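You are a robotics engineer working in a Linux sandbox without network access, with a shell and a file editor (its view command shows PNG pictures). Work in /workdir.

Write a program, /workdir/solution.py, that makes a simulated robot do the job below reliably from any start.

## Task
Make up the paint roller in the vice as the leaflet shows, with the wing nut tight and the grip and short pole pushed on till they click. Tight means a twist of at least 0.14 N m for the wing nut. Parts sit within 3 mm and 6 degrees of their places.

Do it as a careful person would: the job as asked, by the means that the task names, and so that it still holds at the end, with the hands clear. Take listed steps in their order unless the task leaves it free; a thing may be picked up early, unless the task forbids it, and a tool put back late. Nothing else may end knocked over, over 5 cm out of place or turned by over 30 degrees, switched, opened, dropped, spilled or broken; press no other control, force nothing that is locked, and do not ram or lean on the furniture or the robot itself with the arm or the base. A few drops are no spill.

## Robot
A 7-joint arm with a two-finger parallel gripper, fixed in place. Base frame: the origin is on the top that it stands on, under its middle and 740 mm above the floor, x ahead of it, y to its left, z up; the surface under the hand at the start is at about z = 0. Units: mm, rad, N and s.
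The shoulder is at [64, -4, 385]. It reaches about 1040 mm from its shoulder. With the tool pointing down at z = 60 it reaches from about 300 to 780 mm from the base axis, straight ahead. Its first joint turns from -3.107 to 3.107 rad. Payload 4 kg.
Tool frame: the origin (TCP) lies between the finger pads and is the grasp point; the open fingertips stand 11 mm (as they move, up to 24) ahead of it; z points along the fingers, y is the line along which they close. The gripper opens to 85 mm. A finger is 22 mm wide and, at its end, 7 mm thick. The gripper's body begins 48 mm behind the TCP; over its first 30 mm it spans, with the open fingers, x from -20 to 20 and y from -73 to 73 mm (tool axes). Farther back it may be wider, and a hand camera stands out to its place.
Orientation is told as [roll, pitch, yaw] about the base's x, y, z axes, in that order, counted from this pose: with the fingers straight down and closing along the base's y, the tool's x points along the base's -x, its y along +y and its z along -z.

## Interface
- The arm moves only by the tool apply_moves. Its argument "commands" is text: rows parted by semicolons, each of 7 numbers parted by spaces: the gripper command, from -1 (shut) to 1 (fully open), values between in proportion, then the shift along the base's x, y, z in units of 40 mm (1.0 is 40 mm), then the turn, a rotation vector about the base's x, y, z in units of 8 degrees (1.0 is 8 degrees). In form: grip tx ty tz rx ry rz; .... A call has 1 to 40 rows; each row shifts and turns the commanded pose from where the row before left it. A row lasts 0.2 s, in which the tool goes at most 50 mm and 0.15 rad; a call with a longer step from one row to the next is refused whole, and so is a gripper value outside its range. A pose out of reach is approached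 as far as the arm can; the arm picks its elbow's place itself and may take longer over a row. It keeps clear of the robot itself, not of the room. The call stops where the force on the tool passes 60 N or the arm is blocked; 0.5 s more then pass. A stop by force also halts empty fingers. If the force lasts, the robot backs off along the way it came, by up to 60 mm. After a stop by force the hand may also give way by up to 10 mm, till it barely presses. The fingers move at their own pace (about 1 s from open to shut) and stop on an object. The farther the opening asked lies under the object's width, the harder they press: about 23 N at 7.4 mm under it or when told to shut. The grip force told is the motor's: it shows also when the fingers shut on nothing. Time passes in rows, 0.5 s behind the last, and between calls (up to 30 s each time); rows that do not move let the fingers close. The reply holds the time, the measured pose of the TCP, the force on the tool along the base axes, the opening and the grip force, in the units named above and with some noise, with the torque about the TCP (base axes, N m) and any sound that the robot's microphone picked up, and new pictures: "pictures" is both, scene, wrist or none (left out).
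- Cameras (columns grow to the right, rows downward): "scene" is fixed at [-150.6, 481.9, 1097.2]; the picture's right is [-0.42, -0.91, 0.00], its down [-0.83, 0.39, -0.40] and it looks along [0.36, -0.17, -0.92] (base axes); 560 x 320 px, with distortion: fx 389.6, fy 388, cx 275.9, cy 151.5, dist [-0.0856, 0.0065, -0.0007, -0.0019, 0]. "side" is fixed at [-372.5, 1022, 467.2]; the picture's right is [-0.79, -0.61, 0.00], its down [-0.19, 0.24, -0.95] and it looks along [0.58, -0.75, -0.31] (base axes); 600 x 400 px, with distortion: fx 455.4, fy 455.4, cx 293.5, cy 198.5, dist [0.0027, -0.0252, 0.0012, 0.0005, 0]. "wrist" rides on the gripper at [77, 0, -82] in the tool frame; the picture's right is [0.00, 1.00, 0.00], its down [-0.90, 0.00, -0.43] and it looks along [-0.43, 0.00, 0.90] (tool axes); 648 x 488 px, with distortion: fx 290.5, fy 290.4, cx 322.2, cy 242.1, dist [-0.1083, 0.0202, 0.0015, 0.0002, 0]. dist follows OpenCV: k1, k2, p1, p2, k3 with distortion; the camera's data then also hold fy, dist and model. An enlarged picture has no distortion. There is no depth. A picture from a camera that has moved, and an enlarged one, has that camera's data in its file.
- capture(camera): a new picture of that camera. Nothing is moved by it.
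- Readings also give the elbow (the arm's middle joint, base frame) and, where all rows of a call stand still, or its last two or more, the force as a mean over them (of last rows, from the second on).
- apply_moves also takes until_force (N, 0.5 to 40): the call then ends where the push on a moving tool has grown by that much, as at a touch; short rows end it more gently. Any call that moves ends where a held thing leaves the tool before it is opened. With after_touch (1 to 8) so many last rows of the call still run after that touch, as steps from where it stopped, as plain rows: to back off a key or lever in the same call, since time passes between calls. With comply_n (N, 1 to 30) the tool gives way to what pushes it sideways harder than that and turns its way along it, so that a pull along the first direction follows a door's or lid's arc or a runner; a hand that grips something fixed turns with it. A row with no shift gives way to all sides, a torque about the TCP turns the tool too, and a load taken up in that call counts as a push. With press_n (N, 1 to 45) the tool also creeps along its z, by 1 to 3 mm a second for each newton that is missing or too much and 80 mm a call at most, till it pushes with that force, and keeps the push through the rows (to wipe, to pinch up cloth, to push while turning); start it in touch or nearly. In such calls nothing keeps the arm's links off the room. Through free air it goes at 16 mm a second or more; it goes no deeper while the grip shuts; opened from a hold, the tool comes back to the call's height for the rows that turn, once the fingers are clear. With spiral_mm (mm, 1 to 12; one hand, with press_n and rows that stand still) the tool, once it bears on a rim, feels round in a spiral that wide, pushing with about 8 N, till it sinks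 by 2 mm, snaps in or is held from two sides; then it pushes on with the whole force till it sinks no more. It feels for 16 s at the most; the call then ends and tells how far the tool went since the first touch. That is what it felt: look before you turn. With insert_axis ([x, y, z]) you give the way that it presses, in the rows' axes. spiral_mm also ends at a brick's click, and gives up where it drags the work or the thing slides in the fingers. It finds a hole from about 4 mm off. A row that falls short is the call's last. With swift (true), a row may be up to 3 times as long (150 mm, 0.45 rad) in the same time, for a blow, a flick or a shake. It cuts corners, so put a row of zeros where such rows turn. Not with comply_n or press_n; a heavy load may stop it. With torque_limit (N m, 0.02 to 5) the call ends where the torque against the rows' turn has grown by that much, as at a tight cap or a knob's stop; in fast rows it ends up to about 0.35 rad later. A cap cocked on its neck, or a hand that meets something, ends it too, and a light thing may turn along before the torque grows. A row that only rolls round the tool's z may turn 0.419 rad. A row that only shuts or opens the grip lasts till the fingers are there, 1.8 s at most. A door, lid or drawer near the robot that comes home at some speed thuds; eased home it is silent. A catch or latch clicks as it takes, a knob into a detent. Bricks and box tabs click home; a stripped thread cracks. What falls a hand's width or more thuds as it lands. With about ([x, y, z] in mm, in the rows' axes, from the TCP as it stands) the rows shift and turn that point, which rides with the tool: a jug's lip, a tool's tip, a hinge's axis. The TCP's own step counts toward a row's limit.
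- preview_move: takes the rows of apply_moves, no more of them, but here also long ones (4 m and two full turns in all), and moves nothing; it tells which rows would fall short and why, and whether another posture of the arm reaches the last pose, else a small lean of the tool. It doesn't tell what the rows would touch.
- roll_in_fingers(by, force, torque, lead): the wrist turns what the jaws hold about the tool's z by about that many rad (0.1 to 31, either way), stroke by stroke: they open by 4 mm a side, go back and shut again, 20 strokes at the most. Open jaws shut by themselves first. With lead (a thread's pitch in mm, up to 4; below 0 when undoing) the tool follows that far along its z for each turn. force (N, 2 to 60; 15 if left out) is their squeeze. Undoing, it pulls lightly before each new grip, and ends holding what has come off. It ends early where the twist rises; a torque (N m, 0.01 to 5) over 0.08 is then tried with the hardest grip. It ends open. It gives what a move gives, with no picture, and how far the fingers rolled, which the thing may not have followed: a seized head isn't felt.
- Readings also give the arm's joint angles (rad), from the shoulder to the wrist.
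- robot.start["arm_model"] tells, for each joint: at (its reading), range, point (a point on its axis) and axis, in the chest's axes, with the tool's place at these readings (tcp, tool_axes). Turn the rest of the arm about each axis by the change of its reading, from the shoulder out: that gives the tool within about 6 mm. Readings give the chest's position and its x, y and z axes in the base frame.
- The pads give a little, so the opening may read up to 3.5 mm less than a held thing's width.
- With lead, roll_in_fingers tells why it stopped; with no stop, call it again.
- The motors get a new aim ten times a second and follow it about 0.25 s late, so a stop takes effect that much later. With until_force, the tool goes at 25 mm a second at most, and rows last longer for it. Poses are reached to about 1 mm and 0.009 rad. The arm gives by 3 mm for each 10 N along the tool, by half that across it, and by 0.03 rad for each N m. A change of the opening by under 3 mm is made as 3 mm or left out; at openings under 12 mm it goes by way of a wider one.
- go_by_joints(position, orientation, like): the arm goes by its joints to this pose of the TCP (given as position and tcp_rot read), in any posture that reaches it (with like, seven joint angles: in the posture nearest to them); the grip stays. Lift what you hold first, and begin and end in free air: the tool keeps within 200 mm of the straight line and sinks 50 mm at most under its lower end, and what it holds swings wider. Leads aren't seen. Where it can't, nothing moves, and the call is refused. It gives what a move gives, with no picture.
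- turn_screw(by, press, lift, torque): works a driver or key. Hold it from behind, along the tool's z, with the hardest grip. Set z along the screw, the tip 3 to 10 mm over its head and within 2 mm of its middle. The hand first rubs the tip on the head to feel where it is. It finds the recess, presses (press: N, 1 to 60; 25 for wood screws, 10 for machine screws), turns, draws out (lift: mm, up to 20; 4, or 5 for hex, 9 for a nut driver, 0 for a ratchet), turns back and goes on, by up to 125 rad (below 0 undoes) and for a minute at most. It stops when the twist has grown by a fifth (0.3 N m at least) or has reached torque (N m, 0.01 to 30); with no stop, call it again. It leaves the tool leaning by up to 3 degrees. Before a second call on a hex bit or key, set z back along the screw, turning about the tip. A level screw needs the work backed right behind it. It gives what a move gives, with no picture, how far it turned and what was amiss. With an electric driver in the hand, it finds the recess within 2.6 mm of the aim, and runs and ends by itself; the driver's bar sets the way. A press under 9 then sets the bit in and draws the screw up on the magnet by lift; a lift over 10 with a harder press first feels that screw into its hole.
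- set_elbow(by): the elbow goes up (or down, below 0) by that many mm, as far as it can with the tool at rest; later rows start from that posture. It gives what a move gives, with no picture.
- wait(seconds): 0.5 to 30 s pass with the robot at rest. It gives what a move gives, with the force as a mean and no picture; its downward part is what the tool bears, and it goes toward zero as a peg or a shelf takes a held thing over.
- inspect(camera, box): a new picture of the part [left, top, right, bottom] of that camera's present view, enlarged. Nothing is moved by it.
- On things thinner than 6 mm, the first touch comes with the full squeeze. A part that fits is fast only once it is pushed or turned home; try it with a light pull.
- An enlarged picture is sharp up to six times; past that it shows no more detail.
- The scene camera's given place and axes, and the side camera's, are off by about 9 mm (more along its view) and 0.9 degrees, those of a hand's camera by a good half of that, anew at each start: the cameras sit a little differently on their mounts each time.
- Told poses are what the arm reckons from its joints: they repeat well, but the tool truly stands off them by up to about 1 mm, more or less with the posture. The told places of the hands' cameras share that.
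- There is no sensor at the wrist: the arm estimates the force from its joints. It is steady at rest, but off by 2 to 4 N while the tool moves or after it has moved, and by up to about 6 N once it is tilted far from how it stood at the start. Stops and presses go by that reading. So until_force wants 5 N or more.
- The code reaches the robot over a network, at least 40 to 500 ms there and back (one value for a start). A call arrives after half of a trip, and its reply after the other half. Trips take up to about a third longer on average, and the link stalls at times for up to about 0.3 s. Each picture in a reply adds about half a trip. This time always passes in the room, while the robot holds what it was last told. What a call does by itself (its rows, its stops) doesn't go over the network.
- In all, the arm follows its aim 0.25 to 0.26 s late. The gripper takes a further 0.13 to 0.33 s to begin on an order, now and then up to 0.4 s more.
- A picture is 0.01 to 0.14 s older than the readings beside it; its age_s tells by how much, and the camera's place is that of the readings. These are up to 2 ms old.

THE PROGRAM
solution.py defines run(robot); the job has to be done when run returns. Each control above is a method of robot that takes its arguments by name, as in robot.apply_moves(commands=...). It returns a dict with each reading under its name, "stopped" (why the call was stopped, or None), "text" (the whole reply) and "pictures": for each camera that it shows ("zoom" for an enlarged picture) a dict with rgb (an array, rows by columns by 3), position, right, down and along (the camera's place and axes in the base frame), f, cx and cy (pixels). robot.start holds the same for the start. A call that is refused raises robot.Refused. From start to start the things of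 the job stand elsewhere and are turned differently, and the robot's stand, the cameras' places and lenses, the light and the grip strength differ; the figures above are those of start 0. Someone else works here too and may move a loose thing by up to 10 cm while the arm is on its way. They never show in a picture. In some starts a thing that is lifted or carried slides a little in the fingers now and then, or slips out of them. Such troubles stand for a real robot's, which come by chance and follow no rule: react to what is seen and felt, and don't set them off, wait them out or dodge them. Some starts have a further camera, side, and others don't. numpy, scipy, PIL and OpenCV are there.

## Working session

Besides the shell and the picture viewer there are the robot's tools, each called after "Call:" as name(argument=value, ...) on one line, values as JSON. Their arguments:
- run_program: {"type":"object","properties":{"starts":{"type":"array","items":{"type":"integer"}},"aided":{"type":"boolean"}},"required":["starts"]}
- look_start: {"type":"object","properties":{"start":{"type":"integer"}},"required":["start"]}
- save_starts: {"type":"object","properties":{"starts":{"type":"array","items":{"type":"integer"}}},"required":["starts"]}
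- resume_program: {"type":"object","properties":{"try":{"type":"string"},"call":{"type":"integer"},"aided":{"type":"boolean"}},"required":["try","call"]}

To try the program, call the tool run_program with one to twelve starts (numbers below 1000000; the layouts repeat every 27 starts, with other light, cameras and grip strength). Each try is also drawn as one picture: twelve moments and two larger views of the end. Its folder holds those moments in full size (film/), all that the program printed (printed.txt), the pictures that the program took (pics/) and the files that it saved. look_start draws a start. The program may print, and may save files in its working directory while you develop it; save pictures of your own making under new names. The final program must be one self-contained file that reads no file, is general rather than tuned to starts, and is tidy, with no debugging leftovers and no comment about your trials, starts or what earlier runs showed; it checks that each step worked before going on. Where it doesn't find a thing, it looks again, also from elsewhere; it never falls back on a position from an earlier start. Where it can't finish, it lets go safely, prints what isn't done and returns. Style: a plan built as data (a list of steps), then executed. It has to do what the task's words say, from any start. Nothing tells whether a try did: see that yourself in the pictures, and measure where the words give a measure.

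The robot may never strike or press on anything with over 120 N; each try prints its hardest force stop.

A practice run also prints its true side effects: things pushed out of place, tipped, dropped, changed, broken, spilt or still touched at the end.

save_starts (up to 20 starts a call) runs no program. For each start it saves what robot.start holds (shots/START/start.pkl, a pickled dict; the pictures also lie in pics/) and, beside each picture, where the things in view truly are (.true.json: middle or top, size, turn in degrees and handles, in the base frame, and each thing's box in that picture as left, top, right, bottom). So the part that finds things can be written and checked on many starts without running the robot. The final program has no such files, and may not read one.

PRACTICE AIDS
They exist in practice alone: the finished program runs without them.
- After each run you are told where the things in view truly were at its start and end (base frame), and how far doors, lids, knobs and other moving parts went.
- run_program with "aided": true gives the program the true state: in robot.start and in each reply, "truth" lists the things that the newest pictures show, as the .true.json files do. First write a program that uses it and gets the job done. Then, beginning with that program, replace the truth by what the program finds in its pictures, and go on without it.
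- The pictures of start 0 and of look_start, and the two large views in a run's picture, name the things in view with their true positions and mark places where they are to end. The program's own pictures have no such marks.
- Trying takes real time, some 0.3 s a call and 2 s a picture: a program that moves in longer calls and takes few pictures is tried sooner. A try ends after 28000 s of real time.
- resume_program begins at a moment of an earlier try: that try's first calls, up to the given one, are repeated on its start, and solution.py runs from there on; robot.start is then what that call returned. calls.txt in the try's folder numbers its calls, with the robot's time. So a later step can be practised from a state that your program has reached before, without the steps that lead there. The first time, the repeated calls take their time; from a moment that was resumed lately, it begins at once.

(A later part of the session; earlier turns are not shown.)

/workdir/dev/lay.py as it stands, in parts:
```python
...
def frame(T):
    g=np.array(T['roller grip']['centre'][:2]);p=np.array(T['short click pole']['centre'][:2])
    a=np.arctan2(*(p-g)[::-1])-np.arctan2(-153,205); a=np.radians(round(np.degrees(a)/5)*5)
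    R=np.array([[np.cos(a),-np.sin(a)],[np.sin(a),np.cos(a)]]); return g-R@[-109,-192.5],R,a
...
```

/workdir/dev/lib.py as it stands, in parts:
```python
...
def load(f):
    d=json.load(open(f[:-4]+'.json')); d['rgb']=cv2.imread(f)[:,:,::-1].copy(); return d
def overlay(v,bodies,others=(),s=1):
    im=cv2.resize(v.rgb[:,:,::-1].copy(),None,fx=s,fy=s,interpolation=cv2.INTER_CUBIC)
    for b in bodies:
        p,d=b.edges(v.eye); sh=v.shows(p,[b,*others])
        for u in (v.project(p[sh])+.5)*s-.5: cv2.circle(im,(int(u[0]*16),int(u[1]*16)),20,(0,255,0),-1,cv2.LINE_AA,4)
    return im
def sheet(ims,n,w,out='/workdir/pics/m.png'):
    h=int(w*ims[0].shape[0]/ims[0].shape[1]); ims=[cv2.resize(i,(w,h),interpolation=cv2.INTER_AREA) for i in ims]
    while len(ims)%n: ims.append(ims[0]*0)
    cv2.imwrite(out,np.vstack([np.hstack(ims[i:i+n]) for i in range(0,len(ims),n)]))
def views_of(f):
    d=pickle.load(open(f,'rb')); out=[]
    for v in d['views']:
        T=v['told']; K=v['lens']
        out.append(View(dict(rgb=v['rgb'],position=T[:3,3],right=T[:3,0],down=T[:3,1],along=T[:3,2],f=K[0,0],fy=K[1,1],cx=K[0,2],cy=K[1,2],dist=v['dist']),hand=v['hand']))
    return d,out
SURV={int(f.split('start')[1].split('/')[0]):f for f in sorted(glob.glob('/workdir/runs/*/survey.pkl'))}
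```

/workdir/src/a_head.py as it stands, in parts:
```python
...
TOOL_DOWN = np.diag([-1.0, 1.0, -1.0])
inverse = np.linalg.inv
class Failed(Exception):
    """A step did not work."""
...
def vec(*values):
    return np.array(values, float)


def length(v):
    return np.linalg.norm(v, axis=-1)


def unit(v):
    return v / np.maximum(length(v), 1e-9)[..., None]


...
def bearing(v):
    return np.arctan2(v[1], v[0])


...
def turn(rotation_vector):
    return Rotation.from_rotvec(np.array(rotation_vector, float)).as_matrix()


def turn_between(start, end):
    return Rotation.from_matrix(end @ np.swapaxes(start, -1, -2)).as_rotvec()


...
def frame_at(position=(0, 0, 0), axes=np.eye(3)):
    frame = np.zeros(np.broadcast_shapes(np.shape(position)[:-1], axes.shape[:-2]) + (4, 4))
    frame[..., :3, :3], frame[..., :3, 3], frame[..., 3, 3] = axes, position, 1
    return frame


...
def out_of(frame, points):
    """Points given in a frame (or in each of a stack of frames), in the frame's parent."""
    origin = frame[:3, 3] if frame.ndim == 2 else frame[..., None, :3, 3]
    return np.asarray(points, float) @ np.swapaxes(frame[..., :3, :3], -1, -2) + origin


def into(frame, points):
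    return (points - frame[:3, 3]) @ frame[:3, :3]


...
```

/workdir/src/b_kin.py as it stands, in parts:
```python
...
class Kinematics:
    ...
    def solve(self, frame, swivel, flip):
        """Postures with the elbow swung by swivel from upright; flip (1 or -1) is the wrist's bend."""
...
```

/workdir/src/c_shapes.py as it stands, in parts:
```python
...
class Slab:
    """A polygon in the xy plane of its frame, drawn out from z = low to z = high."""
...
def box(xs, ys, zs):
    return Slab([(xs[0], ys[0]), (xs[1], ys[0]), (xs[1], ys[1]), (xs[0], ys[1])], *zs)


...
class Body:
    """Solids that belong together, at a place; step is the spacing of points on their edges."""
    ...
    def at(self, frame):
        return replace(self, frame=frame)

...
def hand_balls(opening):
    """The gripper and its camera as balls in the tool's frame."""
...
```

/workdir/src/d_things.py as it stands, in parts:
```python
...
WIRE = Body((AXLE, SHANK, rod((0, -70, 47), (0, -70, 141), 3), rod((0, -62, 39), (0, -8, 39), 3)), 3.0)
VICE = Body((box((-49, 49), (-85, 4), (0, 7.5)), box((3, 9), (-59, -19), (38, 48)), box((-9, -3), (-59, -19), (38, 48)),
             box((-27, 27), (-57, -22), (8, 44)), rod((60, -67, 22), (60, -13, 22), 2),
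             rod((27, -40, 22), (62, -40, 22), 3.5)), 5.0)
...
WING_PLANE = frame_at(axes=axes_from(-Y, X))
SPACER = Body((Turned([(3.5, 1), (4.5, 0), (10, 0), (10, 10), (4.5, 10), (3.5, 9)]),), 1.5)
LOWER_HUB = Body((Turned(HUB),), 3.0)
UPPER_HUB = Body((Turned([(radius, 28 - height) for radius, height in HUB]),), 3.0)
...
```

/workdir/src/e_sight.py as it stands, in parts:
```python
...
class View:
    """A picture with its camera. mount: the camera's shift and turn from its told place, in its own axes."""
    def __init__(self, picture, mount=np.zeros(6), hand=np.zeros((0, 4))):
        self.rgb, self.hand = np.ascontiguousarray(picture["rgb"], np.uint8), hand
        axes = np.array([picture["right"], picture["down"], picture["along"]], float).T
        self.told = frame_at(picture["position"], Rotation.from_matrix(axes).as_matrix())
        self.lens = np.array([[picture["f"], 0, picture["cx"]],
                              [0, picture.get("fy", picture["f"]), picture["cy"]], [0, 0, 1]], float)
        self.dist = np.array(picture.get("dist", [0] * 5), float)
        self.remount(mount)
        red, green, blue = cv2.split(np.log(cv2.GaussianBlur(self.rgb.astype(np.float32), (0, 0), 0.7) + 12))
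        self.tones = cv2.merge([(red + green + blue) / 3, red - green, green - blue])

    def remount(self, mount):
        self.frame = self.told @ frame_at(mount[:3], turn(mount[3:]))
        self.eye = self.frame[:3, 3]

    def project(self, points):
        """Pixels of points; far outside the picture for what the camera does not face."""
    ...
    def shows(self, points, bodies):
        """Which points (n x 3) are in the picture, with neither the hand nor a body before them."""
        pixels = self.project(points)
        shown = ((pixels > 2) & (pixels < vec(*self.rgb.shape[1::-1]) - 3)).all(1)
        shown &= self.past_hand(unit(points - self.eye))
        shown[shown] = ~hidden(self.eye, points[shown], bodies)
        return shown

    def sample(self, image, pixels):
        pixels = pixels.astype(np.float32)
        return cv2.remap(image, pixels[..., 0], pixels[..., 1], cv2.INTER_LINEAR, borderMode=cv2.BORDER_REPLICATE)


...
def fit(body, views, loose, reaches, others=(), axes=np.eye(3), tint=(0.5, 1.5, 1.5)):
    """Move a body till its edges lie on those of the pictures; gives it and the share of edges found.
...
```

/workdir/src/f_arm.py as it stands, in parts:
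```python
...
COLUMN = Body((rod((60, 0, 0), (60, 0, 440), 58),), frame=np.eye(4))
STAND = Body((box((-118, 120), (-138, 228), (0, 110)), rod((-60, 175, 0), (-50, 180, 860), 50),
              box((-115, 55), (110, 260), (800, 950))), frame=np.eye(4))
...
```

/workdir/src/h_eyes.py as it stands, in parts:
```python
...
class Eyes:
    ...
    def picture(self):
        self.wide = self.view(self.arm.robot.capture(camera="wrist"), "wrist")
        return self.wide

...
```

View /workdir/pics/m.png

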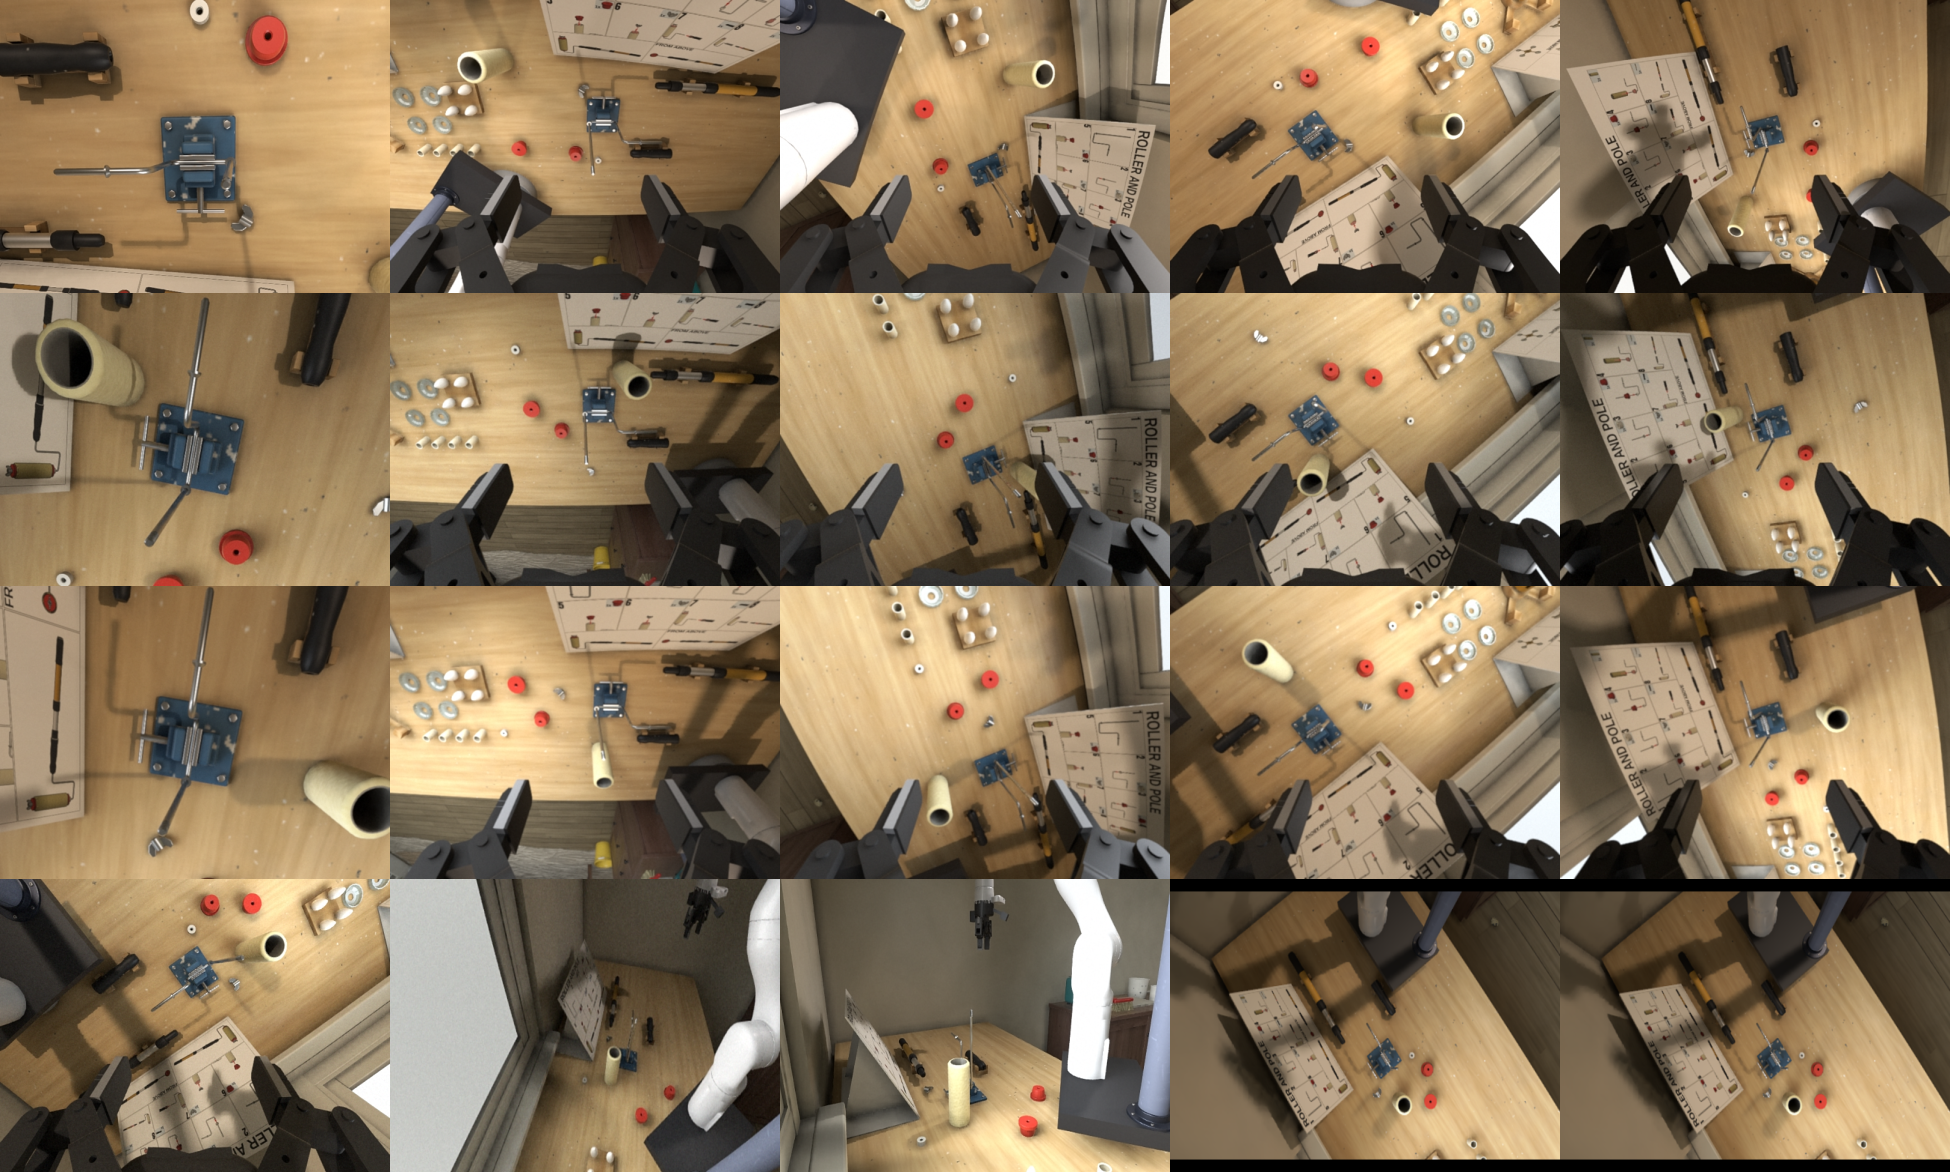

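```bash
cd /workdir; cat > src/g_top.py <<'E'


# ---------------------------------------------------------------- the bench top, as several pictures show it

class Plan:
    """A square grid on a level above the top."""

    def __init__(self, middle, half, cell, height):
        self.cell, self.corner = cell, vec(middle[0] - half, middle[1] - half, height)
        cells = np.arange(int(2 * half / cell))
        self.points = self.place(np.stack(np.meshgrid(cells, cells), -1))

    def place(self, cells):
        return self.corner + np.insert(np.asarray(cells, float), 2, 0, -1) * self.cell

    def lay(self, view, image, bodies):
        """An image of the view laid on the grid, and the cells that the view shows from above."""
        coarse = self.points[2::5, 2::5]
        shown = view.shows(coarse.reshape(-1, 3), bodies).reshape(coarse.shape[:2])
        shown &= unit(view.eye - coarse)[..., 2] > 0.6
        shown = cv2.resize(shown.astype(np.float32), self.points.shape[:2]) > 0.99
        return view.sample(image, view.project(self.points)), shown


def off_wood(tones, shown):
    """How far the colour of each cell is from that of most cells."""
    return length(tones[..., 1:] - np.median(tones[shown][:, 1:], 0))


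def grain_matches(views, middle, bodies, reach):
    """Marks in the top that two views show: the views' numbers and the rays, in the cameras' axes."""
    plan, half, layers, matches = Plan(middle, 400, 1.25, 0), 8, [], []
    for view in views:
        tones, shown = plan.lay(view, view.tones, bodies)
        wood = shown & (off_wood(cv2.blur(tones, (9, 9)), shown) < 0.12)
        grain = cv2.GaussianBlur(tones[..., 0], (0, 0), 0.8) - cv2.GaussianBlur(tones[..., 0], (0, 0), 3)
        inner = np.pad(cv2.erode(wood.astype(np.uint8), np.ones((19, 19)))[40:-40, 40:-40], 40)
        layers.append((grain, inner))
    for first, (grain, inner) in enumerate(layers):
        marks = cv2.goodFeaturesToTrack(grain, 70, 0.01, 12, mask=inner, blockSize=7)
        for (x, y), second in itertools.product([] if marks is None else marks[:, 0].astype(int), range(len(views))):
            if second == first or not layers[second][1][y, x]:
                continue
            wide = half + reach
            likeness = cv2.matchTemplate(layers[second][0][y - wide:y + wide + 1, x - wide:x + wide + 1],
                                         grain[y - half:y + half + 1, x - half:x + half + 1], cv2.TM_CCOEFF_NORMED)
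            _, best, _, (column, row) = cv2.minMaxLoc(likeness)
            if best < 0.7 or min(column, row) == 0 or max(column, row) == 2 * reach:
                continue
            peak = likeness[row - 1:row + 2, column - 1:column + 2].astype(float)
            mixed = (peak[0, 0] + peak[2, 2] - peak[0, 2] - peak[2, 0]) / 4
            curve = [[np.diff(peak[1], 2)[0], mixed], [mixed, np.diff(peak[:, 1], 2)[0]]]
            if np.linalg.eigvalsh(curve)[1] < -0.03:
                fine = np.linalg.solve(curve, [peak[1, 0] - peak[1, 2], peak[0, 1] - peak[2, 1]]) / 2
                there = plan.place(vec(x + column, y + row) - reach + fine)
                matches.append((first, second, unit(into(views[first].frame, plan.place((x, y)))),
                                unit(into(views[second].frame, there))))
    if len(matches) < 40:
        raise Failed("the pictures of the top have too little in common")
    return map(np.array, zip(*matches))


def calibrate(views, middle, bodies):
    """How the hand's camera sits on its mount: so that all views agree on the marks in the top."""
    told, scale, values = np.array([view.told for view in views]), vec(1, 1, 1, 2e-3, 2e-3, 2e-3), np.zeros(6)

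    def misses(values):
        mount, slack = values[:6] * scale, values[6:].reshape(-1, 6) * scale * 0.3
        frames = told @ frame_at(mount[:3], turn(mount[3:]))
        frames = frames @ frame_at(slack[:, :3], turn(slack[:, 3:])) if len(slack) else frames
        rays = (frames[first, :3, :3] @ first_rays[..., None])[..., 0]
        marks = frames[first, :3, 3] - rays * frames[first, 2:3, 3] / rays[:, 2:]
        seen = (unit(marks - frames[second, :3, 3])[:, None] @ frames[second, :3, :3])[:, 0]
        return np.r_[500 * (seen - second_rays).ravel(), 0.03 * values[:6], 0.7 * values[6:]]

    for reach, tolerances in ((18, (4.0, 1.0)), (3, (0.4,))):
        first, second, first_rays, second_rays = grain_matches(views, middle, bodies, reach)
        for tolerance in tolerances:
            guess = np.r_[values[:6], np.zeros(6 * len(views) * (tolerance < 1))]
            values = least_squares(misses, guess, loss="cauchy", f_scale=tolerance).x
        for view in views:
            view.remount(values[:6] * scale)
    return values[:6] * scale
E
cat > dev/t9.py <<'E'
exec(open('dev/lib.py').read())
out={}
for s,f in sorted(SURV.items()):
    d,V=views_of(f); B=d['B']; B[2,3]=0; t0=time.time()
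    W=[V[0]]+V[2:]; bodies=[STAND,COLUMN]
    m=calibrate(W,out_of(B,(0,50,0)),bodies); t1=time.time()-t0
    n=len(list(grain_matches(W,out_of(B,(0,50,0)),bodies,3))[0])
    ms=[]
    for part in (W[0::2],W[1::2]):
        for v in part: v.remount(np.zeros(6))
        try: h=calibrate(part,out_of(B,(0,50,0)),bodies); ms.append(np.r_[h[:3]-m[:3],np.degrees(h[3:]-m[3:])])
        except Failed as e: ms.append(str(e))
    for v in V: v.remount(m)
    b,sc=fit(Body(VICE.solids+WIRE.solids,6.0,B),V,(10,10,3,0,0,.05),(12,8,5,3,2,1))
    print(s,n,m[:3],np.degrees(m[3:]),round(t1,1),*ms,b.frame[:3,3],np.degrees(bearing(b.frame[:,0])).round(2),round(sc,2))
    out[s]=(m,b.frame)
pickle.dump(out,open('dev/cal.pkl','wb'))
E
python3 dev/t9.py
```

```text
0 3803 [ 3.76  4.15 -9.9 ] [-0.46  0.16  0.08] 7.6 [-0.09  0.12 -0.41  0.01  0.03 -0.05] [-0.1  -0.1   0.69 -0.07 -0.    0.07] [260.17 450.5   -0.44] 0.02 0.5
1 4086 [ 2.26  2.18 -3.84] [-0.09  0.24  0.22] 9.2 [-0.15 -0.39  0.63 -0.01 -0.12 -0.06] [-0.08  0.07  0.15 -0.    0.07 -0.03] [429.62   8.68  -0.45] 45.04 0.51
2 3332 [ 4.27 -0.04 -7.61] [ 0.69  0.24 -0.08] 8.7 [ 0.03  0.18 -0.22  0.02 -0.   -0.08] [ 0.25 -0.25  1.22 -0.06 -0.04 -0.01] [310.69 500.98  -0.98] -0.08 0.5
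3 4235 [ 0.02 -0.81 -8.71] [-0.08  0.04  0.6 ] 7.3 [-0.08  0.02 -0.9  -0.01 -0.13  0.03] [ 0.08  0.03  0.28 -0.01 -0.01 -0.01] [310.71 500.31  -0.26] -0.03 0.56
5 3131 [-3.74  3.83  0.94] [0.11 0.24 0.18] 7.7 [ 0.21  0.06  0.58 -0.01 -0.02  0.11] [ 0.04 -0.1  -0.17 -0.01  0.02  0.03] [309.69 400.49  -0.49] 0.06 0.57
6 4356 [-5.94  3.14 -4.23] [ 0.17 -0.21  0.03] 9.9 [ 0.08 -0.02 -0.04 -0.04  0.01 -0.03] [ 0.16 -0.38  0.23 -0.07 -0.07  0.12] [210.57 500.29  -1.21] 0.05 0.52
7 2294 [ 1.64  0.45 12.09] [ 0.13  0.28 -0.3 ] 7.6 [-0.09  0.11 -0.4   0.03  0.06  0.02] [ 0.18 -0.   -1.51  0.06 -0.05  0.08] [309.65 398.74   0.49] 0.12 0.45
8 3432 [4.28 6.27 5.25] [-0.61  0.    0.44] 7.0 [-0.32  0.11  1.18 -0.06  0.07  0.02] [ 0.13 -0.38  1.   -0.13 -0.01  0.1 ] [314.28 492.59   0.27] -1.76 0.25
9 2379 [-2.43  5.28  1.98] [ 0.01 -0.8   0.03] 7.8 [ 0.43  0.01 -0.41 -0.01 -0.03  0.1 ] [-0.03  0.36 -0.23  0.07 -0.01  0.05] [309.97 201.03   0.42] 0.12 0.48
10 4719 [-2.04 -4.27  4.02] [ 0.06  0.23 -0.21] 8.3 [ 0.13  0.11 -0.8  -0.01 -0.07  0.05] [-0.11 -0.02  0.12  0.03 -0.01 -0.  ] [572.69 133.5    0.13] -44.92 0.49
11 3383 [-6.14 -8.63  0.23] [-0.07 -0.06 -0.03] 6.6 [-0.12  0.07 -0.44 -0.01  0.03 -0.04] [-0.12 -0.05 -0.05 -0.    0.02 -0.07] [308.82 449.36   0.3 ] 0.01 0.47
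13 3254 [-0.51 -1.4   2.49] [ 0.06 -0.3   0.15] 7.7 [ 0.07  0.06 -0.4  -0.01  0.04 -0.01] [ 0.09 -0.24  0.43 -0.06  0.03  0.03] [309.62 400.18  -0.93] 0.14 0.5
```

```bash
cd /workdir; cat > dev/t10.py <<'E'
exec(open('dev/lib.py').read())
cal=pickle.load(open('dev/cal.pkl','rb'))
d0=pickle.load(open('shots/0/start.pkl','rb'))
T0=frame_at(d0['position'],Rotation.from_euler('xyz',d0['tcp_rot']).as_matrix()@TOOL_DOWN); CAM=inverse(T0)@View(d0['pictures']['wrist']).told; print(CAM)
def toolview(s):
    d,V=views_of(SURV[s]); W=[V[0]]+V[2:]; K=W[0].lens
    return View(dict(rgb=np.mean([v.rgb for v in W],0),position=CAM[:3,3],right=CAM[:3,0],down=CAM[:3,1],along=CAM[:3,2],f=K[0,0],fy=K[1,1],cx=K[0,2],cy=K[1,2],dist=W[0].dist),cal[s][0])
PADS=Body(tuple(box((-11,11),sorted((k*42.5,k*49.5)),(-26,11)) for k in (1,-1)),1.5,np.eye(4))
if __name__=='__main__':
  ims=[]
  for s in (0,5,11):
    v=toolview(s); v.rgb=np.clip(v.rgb*1.8,0,255).astype(np.uint8); im=overlay(v,[PADS],s=5); ims+=[im[1250:2050,650:1450],im[1250:2050,1850:2650]]
  sheet(ims,3,660)
E
python3 dev/t10.py
```

```text
[[ -0.    -0.9   -0.43  76.8 ]
 [  1.    -0.    -0.     0.65]
 [  0.    -0.43   0.9  -81.2 ]
 [  0.     0.     0.     1.  ]]
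```

View /workdir/pics/m.png

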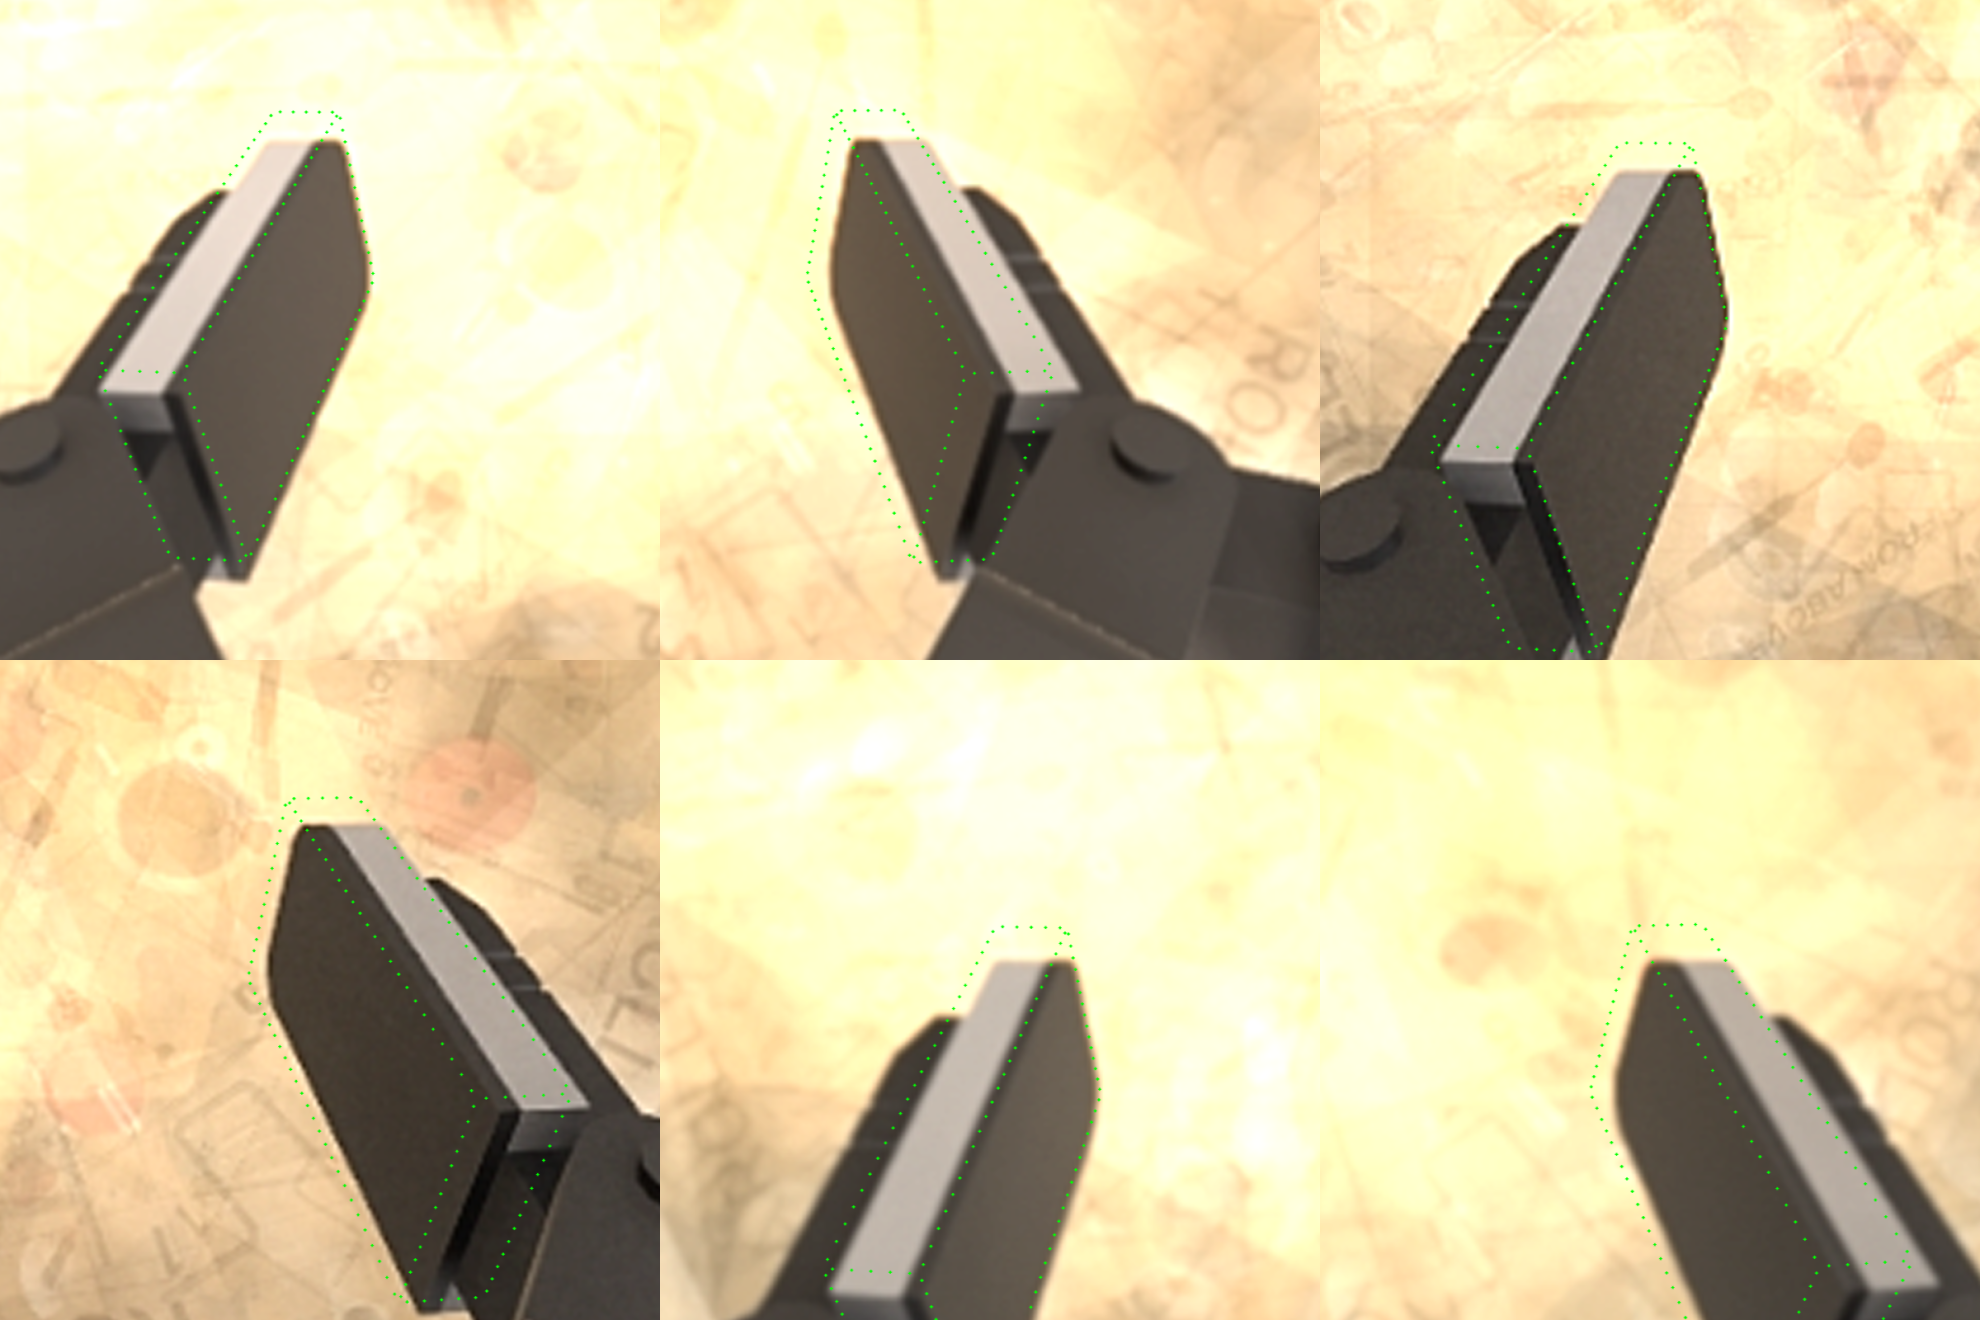

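```bash
cd /workdir; cat > dev/t11.py <<'E'
exec(open('dev/t10.py').read().split("if __name__")[0])
hb=hand_balls(85.); hb=hb[hb[:,2]>-80][:,:3]
for s in (0,1,9):
    d,V=views_of(SURV[s]); out=[]
    for v in V:
        A=v.hand[:,:3]; R,_=Rotation.align_vectors(A-A.mean(0),hb-hb.mean(0)); T=frame_at(A.mean(0)-R.apply(hb.mean(0)),R.as_matrix())
        C=inverse(T)@v.told; out.append(np.r_[C[:3,3],np.degrees(turn_between(CAM[:3,:3],C[:3,:3]))])
    print(s,np.mean(out,0),np.std(out,0))
CAM[:3,3]=(76.7,0,-81.3)
def pads(inner,th,z0,z1,x=11,lay=1.2): return Body(tuple(box((-x,x),sorted((k*a,k*b)),(z0,z1)) for k in (1,-1) for a,b in ((inner,inner+lay),(inner+lay,inner+th))),1.5,np.eye(4))
TV={s:toolview(s) for s in cal}
for P in (pads(42.7,7.5,-29.5,8),pads(42.7,7.5,-26.5,11)):
  D=[]
  for s,v in TV.items():
    b,sc=fit(P,[v],(3,3,3,0,0,0),(5,4,3,2,1,1,.7)); D.append(np.r_[b.frame[:3,3],into(frame_at(axes=CAM[:3,:3]),b.frame[:3,3]),sc])
  print(np.array(D))
ims=[]
for s in (0,5,11):
    v=TV[s]; b,sc=fit(P,[v],(3,3,3,0,0,0),(5,4,3,2,1,1,.7)); v.rgb=np.clip(v.rgb*1.8,0,255).astype(np.uint8); im=overlay(v,[b],s=5); ims+=[im[1250:2050,650:1450],im[1250:2050,1850:2650]]
sheet(ims,3,560)
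E
python3 dev/t11.py
```

```text
[[ -0.    -0.9   -0.43  76.8 ]
 [  1.    -0.    -0.     0.65]
 [  0.    -0.43   0.9  -81.2 ]
 [  0.     0.     0.     1.  ]]
0 [ 76.93   0.03 -81.31  -0.05   0.01  -0.05] [0.3  0.37 0.21 0.03 0.04 0.04]
1 [ 76.79   0.03 -81.23  -0.06  -0.01  -0.16] [0.39 0.33 0.15 0.05 0.05 0.04]
9 [ 76.82   0.02 -81.27  -0.05   0.01  -0.2 ] [0.36 0.3  0.2  0.05 0.05 0.04]
[[ 0.5   0.55  0.62  0.55 -0.72  0.35  0.53]
 [-0.08  0.29  2.39  0.29 -0.95  2.19  0.52]
 [-0.21  0.33  2.43  0.34 -0.86  2.28  0.51]
 [ 0.61  0.37  0.63  0.37 -0.82  0.31  0.57]
 [ 0.03  0.35  2.04  0.35 -0.9   1.83  0.58]
 [ 0.59  0.06  0.93  0.06 -0.93  0.58  0.59]
 [-1.04  0.62  3.11  0.62 -0.41  3.26  0.39]
 [ 0.98  0.37 -0.23  0.37 -0.79 -0.64  0.55]
 [-0.1   0.16  2.14  0.16 -0.83  1.97  0.47]
 [ 0.24  0.4   1.81  0.4  -1.    1.53  0.53]
 [ 0.11  0.4   1.24  0.4  -0.63  1.07  0.49]
 [ 0.17  0.15  2.21  0.15 -1.11  1.92  0.54]]
[[ 0.5   0.55 -2.37  0.54  0.57 -2.36  0.53]
 [-0.09  0.29 -0.61  0.29  0.34 -0.51  0.52]
 [-0.21  0.33 -0.57  0.33  0.43 -0.42  0.51]
 [ 0.61  0.37 -2.36  0.37  0.46 -2.4   0.57]
 [ 0.03  0.35 -0.96  0.34  0.39 -0.88  0.59]
 [ 0.6   0.06 -2.07  0.06  0.35 -2.13  0.59]
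 [-1.03  0.61  0.63  0.61  0.66  1.01  0.5 ]
 [ 0.99  0.37 -3.23  0.37  0.5  -3.34  0.55]
 [-0.11  0.16 -0.86  0.16  0.47 -0.73  0.47]
 [ 0.24  0.39 -1.18  0.39  0.29 -1.17  0.53]
 [ 0.12  0.4  -1.76  0.39  0.65 -1.64  0.49]
 [ 0.17  0.15 -0.79  0.15  0.18 -0.79  0.54]]
```

View /workdir/pics/m.png

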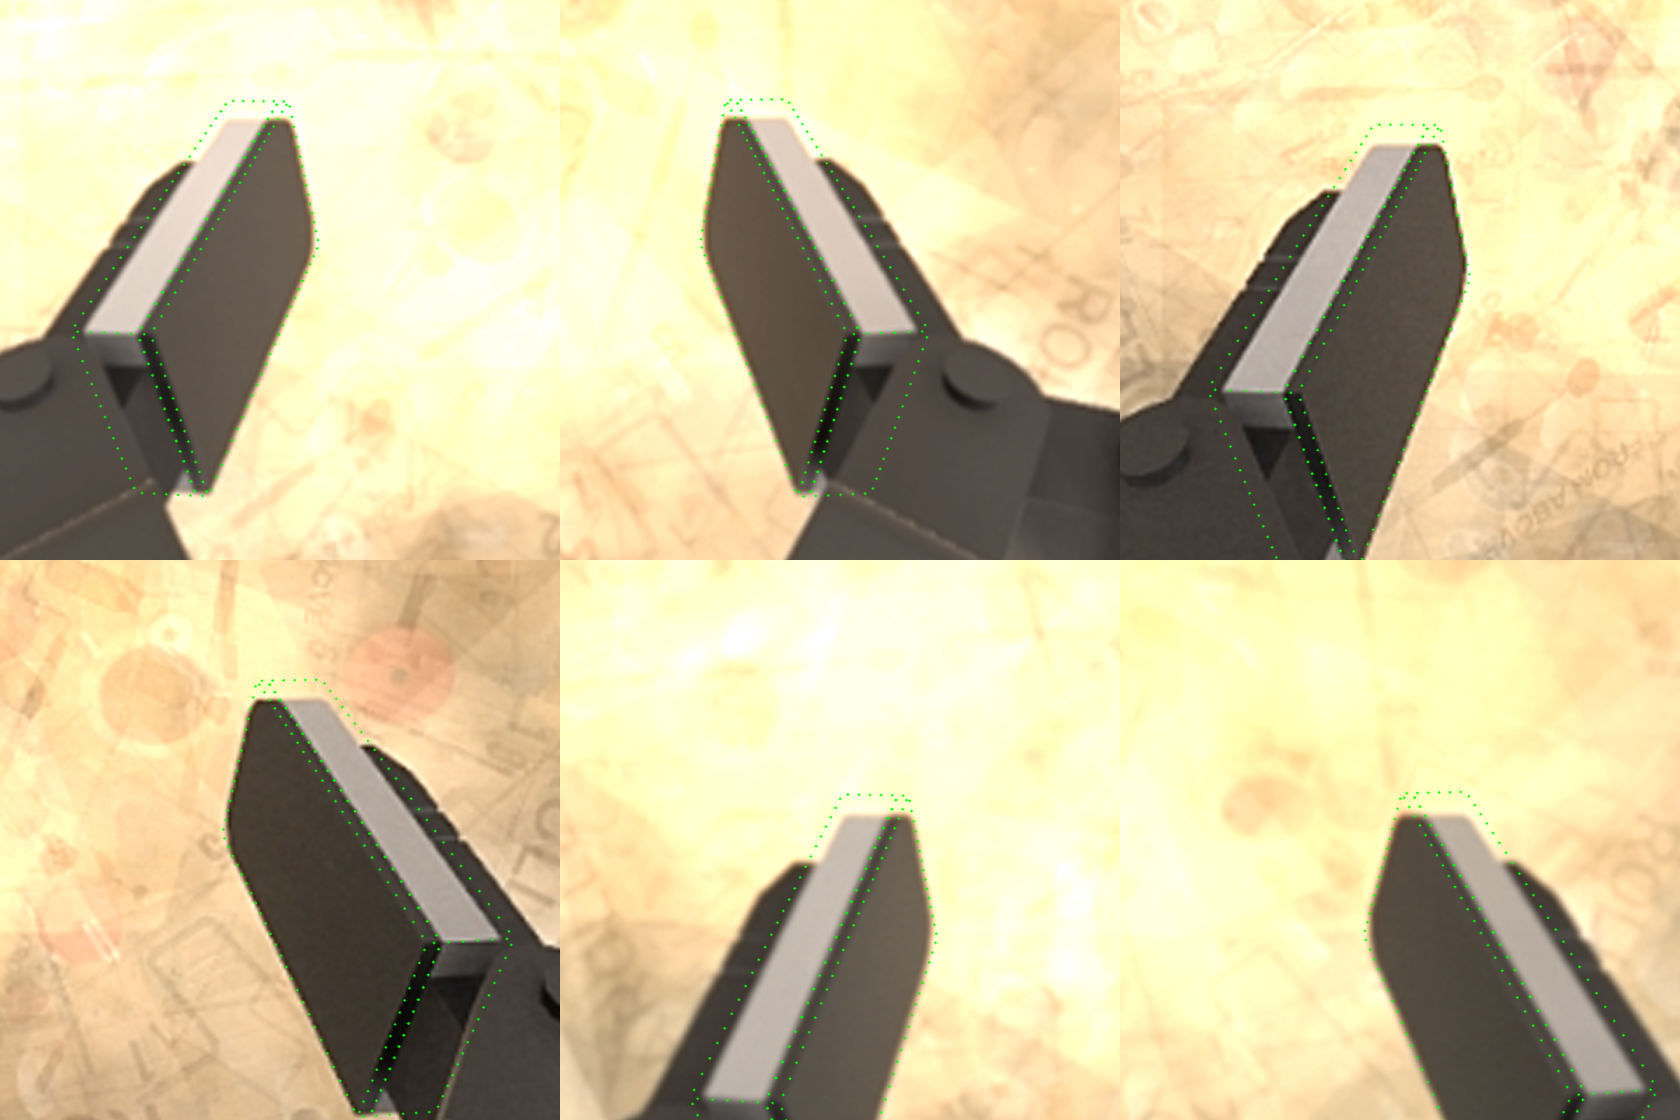

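```bash
cd /workdir; cat > dev/t11.py <<'E'
exec(open('dev/t10.py').read().split("if __name__")[0])
CAM[:3,3]=(76.85,0,-81.3)
def pads(inner,lay,th,z0,z1,c,x=11):
    o=[(-x,z0),(x,z0),(x,z1-c),(x-c,z1),(c-x,z1),(-x,z1-c)]
    return Body(tuple(Slab(o,*sorted((k*a,k*b)),WING_PLANE) for k in (1,-1) for a,b in ((inner,inner+lay),(inner+lay,inner+th))),1.5,np.eye(4))
TV={s:toolview(s) for s in cal}
def ev(p,show=False):
  P=pads(*p); D=[]
  for s,v in TV.items():
    b,sc=fit(P,[v],(3,3,3,0,0,0),(4,2,1,.7)); D.append(np.r_[into(frame_at(axes=CAM[:3,:3]),b.frame[:3,3]),sc])
  if show: print(np.array(D).T)
  return np.mean(D,0)
p=np.array([42.5,1.5,6.5,-27.,10.,3,11]); best=ev(p)
for st in (.5,.25,.12):
  for rep in range(2):
    for i in range(1,7):
      for sg in (1,-1):
        q=p.copy(); q[i]+=sg*st; r=ev(q)
        if r[3]>best[3]: p,best=q,r
  print(p,best)
ev(p,True)
fix=np.load('dev/fix0.npy')
for body,F,w,z in ((SPACER,(139,374,0),38,40),(LOWER_HUB,(117,487,0),41,42),(UPPER_HUB,(146,638,0),43,45)):
    for k in (f'{w:03d}_wrist',f'{z:03d}_zoom'):
        v=View(load(f'runs/004_start0/pics/{k}.png'),fix); b,s=fit(body.at(frame_at(F)),[v],(3,3,0,0,0,0),(3,2,1,.6,.6)); print(k,b.frame[:3,3],round(s,2),v.eye,v.frame[:3,0],v.lens[:2,2])
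E
python3 dev/t11.py
```

```text
[[ -0.    -0.9   -0.43  76.8 ]
 [  1.    -0.    -0.     0.65]
 [  0.    -0.43   0.9  -81.2 ]
 [  0.     0.     0.     1.  ]]
[ 42.5   1.    6.5 -27.   10.    3.5  11. ] [ 0.31 -0.22 -1.43  0.65]
[ 42.5    1.25   6.5  -27.    10.     3.25  10.75] [ 0.32 -0.25 -1.25  0.7 ]
[ 42.5    1.37   6.74 -27.    10.     3.13  10.75] [ 0.32 -0.13 -1.09  0.7 ]
[[ 0.54  0.27  0.32  0.36  0.34  0.04  0.61  0.36  0.12  0.39  0.36  0.14]
 [-0.   -0.23 -0.17 -0.08 -0.13 -0.19  0.04 -0.07 -0.14 -0.27  0.03 -0.39]
 [-2.18 -0.31 -0.29 -2.17 -0.65 -1.92  1.17 -3.13 -0.58 -0.96 -1.49 -0.58]
 [ 0.7   0.67  0.68  0.72  0.74  0.76  0.68  0.73  0.64  0.72  0.65  0.72]]
038_wrist [139.42 374.39   0.  ] 0.45 [107.44 378.32 193.71] [ 0.01  1.   -0.  ] [322.2 242.1]
040_zoom [139.52 374.77   0.  ] 0.8 [107.44 378.32 193.91] [0.01 1.   0.  ] [329.8 256.9]
041_wrist [116.4  486.87   0.  ] 0.57 [ 10.82 490.39 168.42] [-0.    1.    0.01] [322.2 242.1]
042_zoom [116.77 487.21   0.  ] 0.68 [ 10.92 490.28 168.52] [-0.    1.    0.01] [327.4 247.2]
043_wrist [145.94 638.5    0.  ] 0.47 [ 40.23 642.11 168.61] [-0.  1.  0.] [322.2 242.1]
045_zoom [146.11 638.75   0.  ] 0.55 [ 40.43 642.01 168.81] [-0.  1.  0.] [327.4 247.2]
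```

```bash
cd /workdir; ls runs/018_start2/pics | head -12; cat runs/018_start2/pics/*zoom.json; echo; cat $(ls runs/018_start2/pics/*wrist.json | sed -n 2p)
python3 - <<'E'
s=open('src/e_sight.py').read()
s=s.replace('''[[picture["f"], 0, picture["cx"]],
                              [0, picture.get("fy", picture["f"]), picture["cy"]], [0, 0, 1]]''','''[[picture["f"], 0, picture["cx"] - 0.5],
                              [0, picture.get("fy", picture["f"]), picture["cy"] - 0.5], [0, 0, 1]]''')
open('src/e_sight.py','w').write(s)
E
python3 dev/t9.py | cut -c1-60,170-; python3 dev/t11.py | tail -13
cat > dev/t12.py <<'E'
exec(open('dev/lib.py').read())
cal=pickle.load(open('dev/cal.pkl','rb'))
ims=[]
for s in (0,1,8,11,9,7):
    d,V=views_of(SURV[s]); m,B=cal[s]; W=[V[0]]+V[2:]
    plan=Plan(out_of(B,(0,0,0)),480,2.0,10); L=[]; O=[]
    for v in W:
        v.remount(m); t,sh=plan.lay(v,v.tones,[STAND,COLUMN]); rgb,_=plan.lay(v,v.rgb,[STAND,COLUMN])
        L.append(np.where(sh[...,None],rgb,np.nan)); 
        t=t-np.median(t[sh],0); O.append(np.where(sh[...,None],t,np.nan))
    im=np.nan_to_num(np.nanmedian(L,0)).astype(np.uint8)[::-1,:,::-1]
    o=np.nan_to_num(np.nanmedian(O,0)); c=np.clip(128+np.stack([o[...,2]*400,o[...,0]*40,o[...,1]*600],-1),0,255).astype(np.uint8)[::-1]
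    ims+=[im,c]
sheet(ims,4,480)
E
python3 dev/t12.py 2>/dev/null
```

```text
000_scene.json
000_scene.png
000_side.json
000_side.png
000_wrist.json
000_wrist.png
008_wrist.json
008_wrist.png
009_zoom.json
009_zoom.png
014_wrist.json
014_wrist.png
{"position": [289.8, 422.0, 463.2], "right": [-0.9809, -0.1826, -0.0672], "down": [-0.1946, 0.9096, 0.3671], "along": [-0.0059, 0.3732, -0.9277], "f": 598.7, "cx": 329.3, "cy": 435.0, "age_s": 0.105}
{"position": [289.8, 422.0, 463.2], "right": [-0.9809, -0.1826, -0.0672], "down": [-0.1946, 0.9096, 0.3671], "along": [-0.0059, 0.3732, -0.9277], "f": 290.5, "cx": 322.2, "cy": 242.1, "fy": 290.4, "dist": [-0.1083, 0.0202, 0.0015, 0.0002, 0], "model": "radial", "age_s": 0.124}0 3805 [ 3.13  3.6  -9.53] [-0.44  0.14  0.08] 7.2 [-0.18 -0
1 4093 [ 1.79  1.78 -4.08] [-0.05  0.17  0.22] 7.1 [-0.15 -0
2 3342 [ 3.72 -0.68 -7.39] [ 0.7   0.21 -0.13] 7.1 [-0.08  0
3 4245 [-0.55 -1.35 -8.58] [-0.05  0.    0.57] 6.9 [-0.12 -0
5 3125 [-4.11  3.19  1.93] [0.15 0.19 0.25] 6.7 [-0.    0.12
6 4552 [-6.47  2.54 -3.63] [ 0.19 -0.28  0.04] 11.0 [ 0.03 -
7 2275 [ 1.03  0.03 11.57] [ 0.17  0.27 -0.28] 7.1 [-0.22 -0
8 3635 [3.6  5.72 5.83] [-0.6  -0.    0.41] 8.3 [-0.24  0.04
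9 2414 [-3.04  4.77  2.45] [ 0.07 -0.83  0.02] 7.7 [ 0.34  0
10 4769 [-2.67 -4.8   4.17] [ 0.09  0.13 -0.18] 8.6 [ 0.02  
11 3400 [-6.77 -9.22  0.91] [-0.04 -0.13 -0.01] 10.6 [-0.05 
13 3222 [-1.09 -1.91  2.9 ] [ 0.08 -0.28  0.16] 8.0 [-0.05  
[ 42.5   1.    6.5 -27.   10.    3.5  11. ] [ 0.01 -0.47 -1.11  0.65]
[ 42.5    1.25   6.5  -27.    10.     3.25  10.75] [ 0.02 -0.5  -0.93  0.7 ]
[ 42.5    1.37   6.74 -27.    10.     3.25  10.75] [ 0.02 -0.4  -0.76  0.71]
[[ 0.26  0.03  0.14  0.1   0.17 -0.29  0.27  0.02 -0.2  -0.13 -0.07 -0.09]
 [-0.24 -0.35 -0.49 -0.32 -0.52 -0.48 -0.15 -0.33 -0.42 -0.56 -0.31 -0.62]
 [-1.8  -0.53 -0.06 -2.05  0.35 -1.32  0.67 -2.55 -0.08 -0.79 -0.79 -0.16]
 [ 0.7   0.68  0.69  0.73  0.74  0.77  0.68  0.73  0.64  0.73  0.64  0.73]]
038_wrist [139.73 374.68   0.  ] 0.45 [107.44 378.32 193.71] [ 0.01  1.   -0.  ] [321.7 241.6]
040_zoom [139.56 374.81   0.  ] 0.8 [107.44 378.32 193.91] [0.01 1.   0.  ] [329.3 256.4]
041_wrist [116.77 487.18   0.  ] 0.57 [ 10.82 490.39 168.42] [-0.    1.    0.01] [321.7 241.6]
042_zoom [116.85 487.27   0.  ] 0.68 [ 10.92 490.28 168.52] [-0.    1.    0.01] [326.9 246.7]
043_wrist [146.23 638.76   0.  ] 0.47 [ 40.23 642.11 168.61] [-0.  1.  0.] [321.7 241.6]
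045_zoom [146.18 638.81   0.  ] 0.56 [ 40.43 642.01 168.81] [-0.  1.  0.] [326.9 246.7]
```

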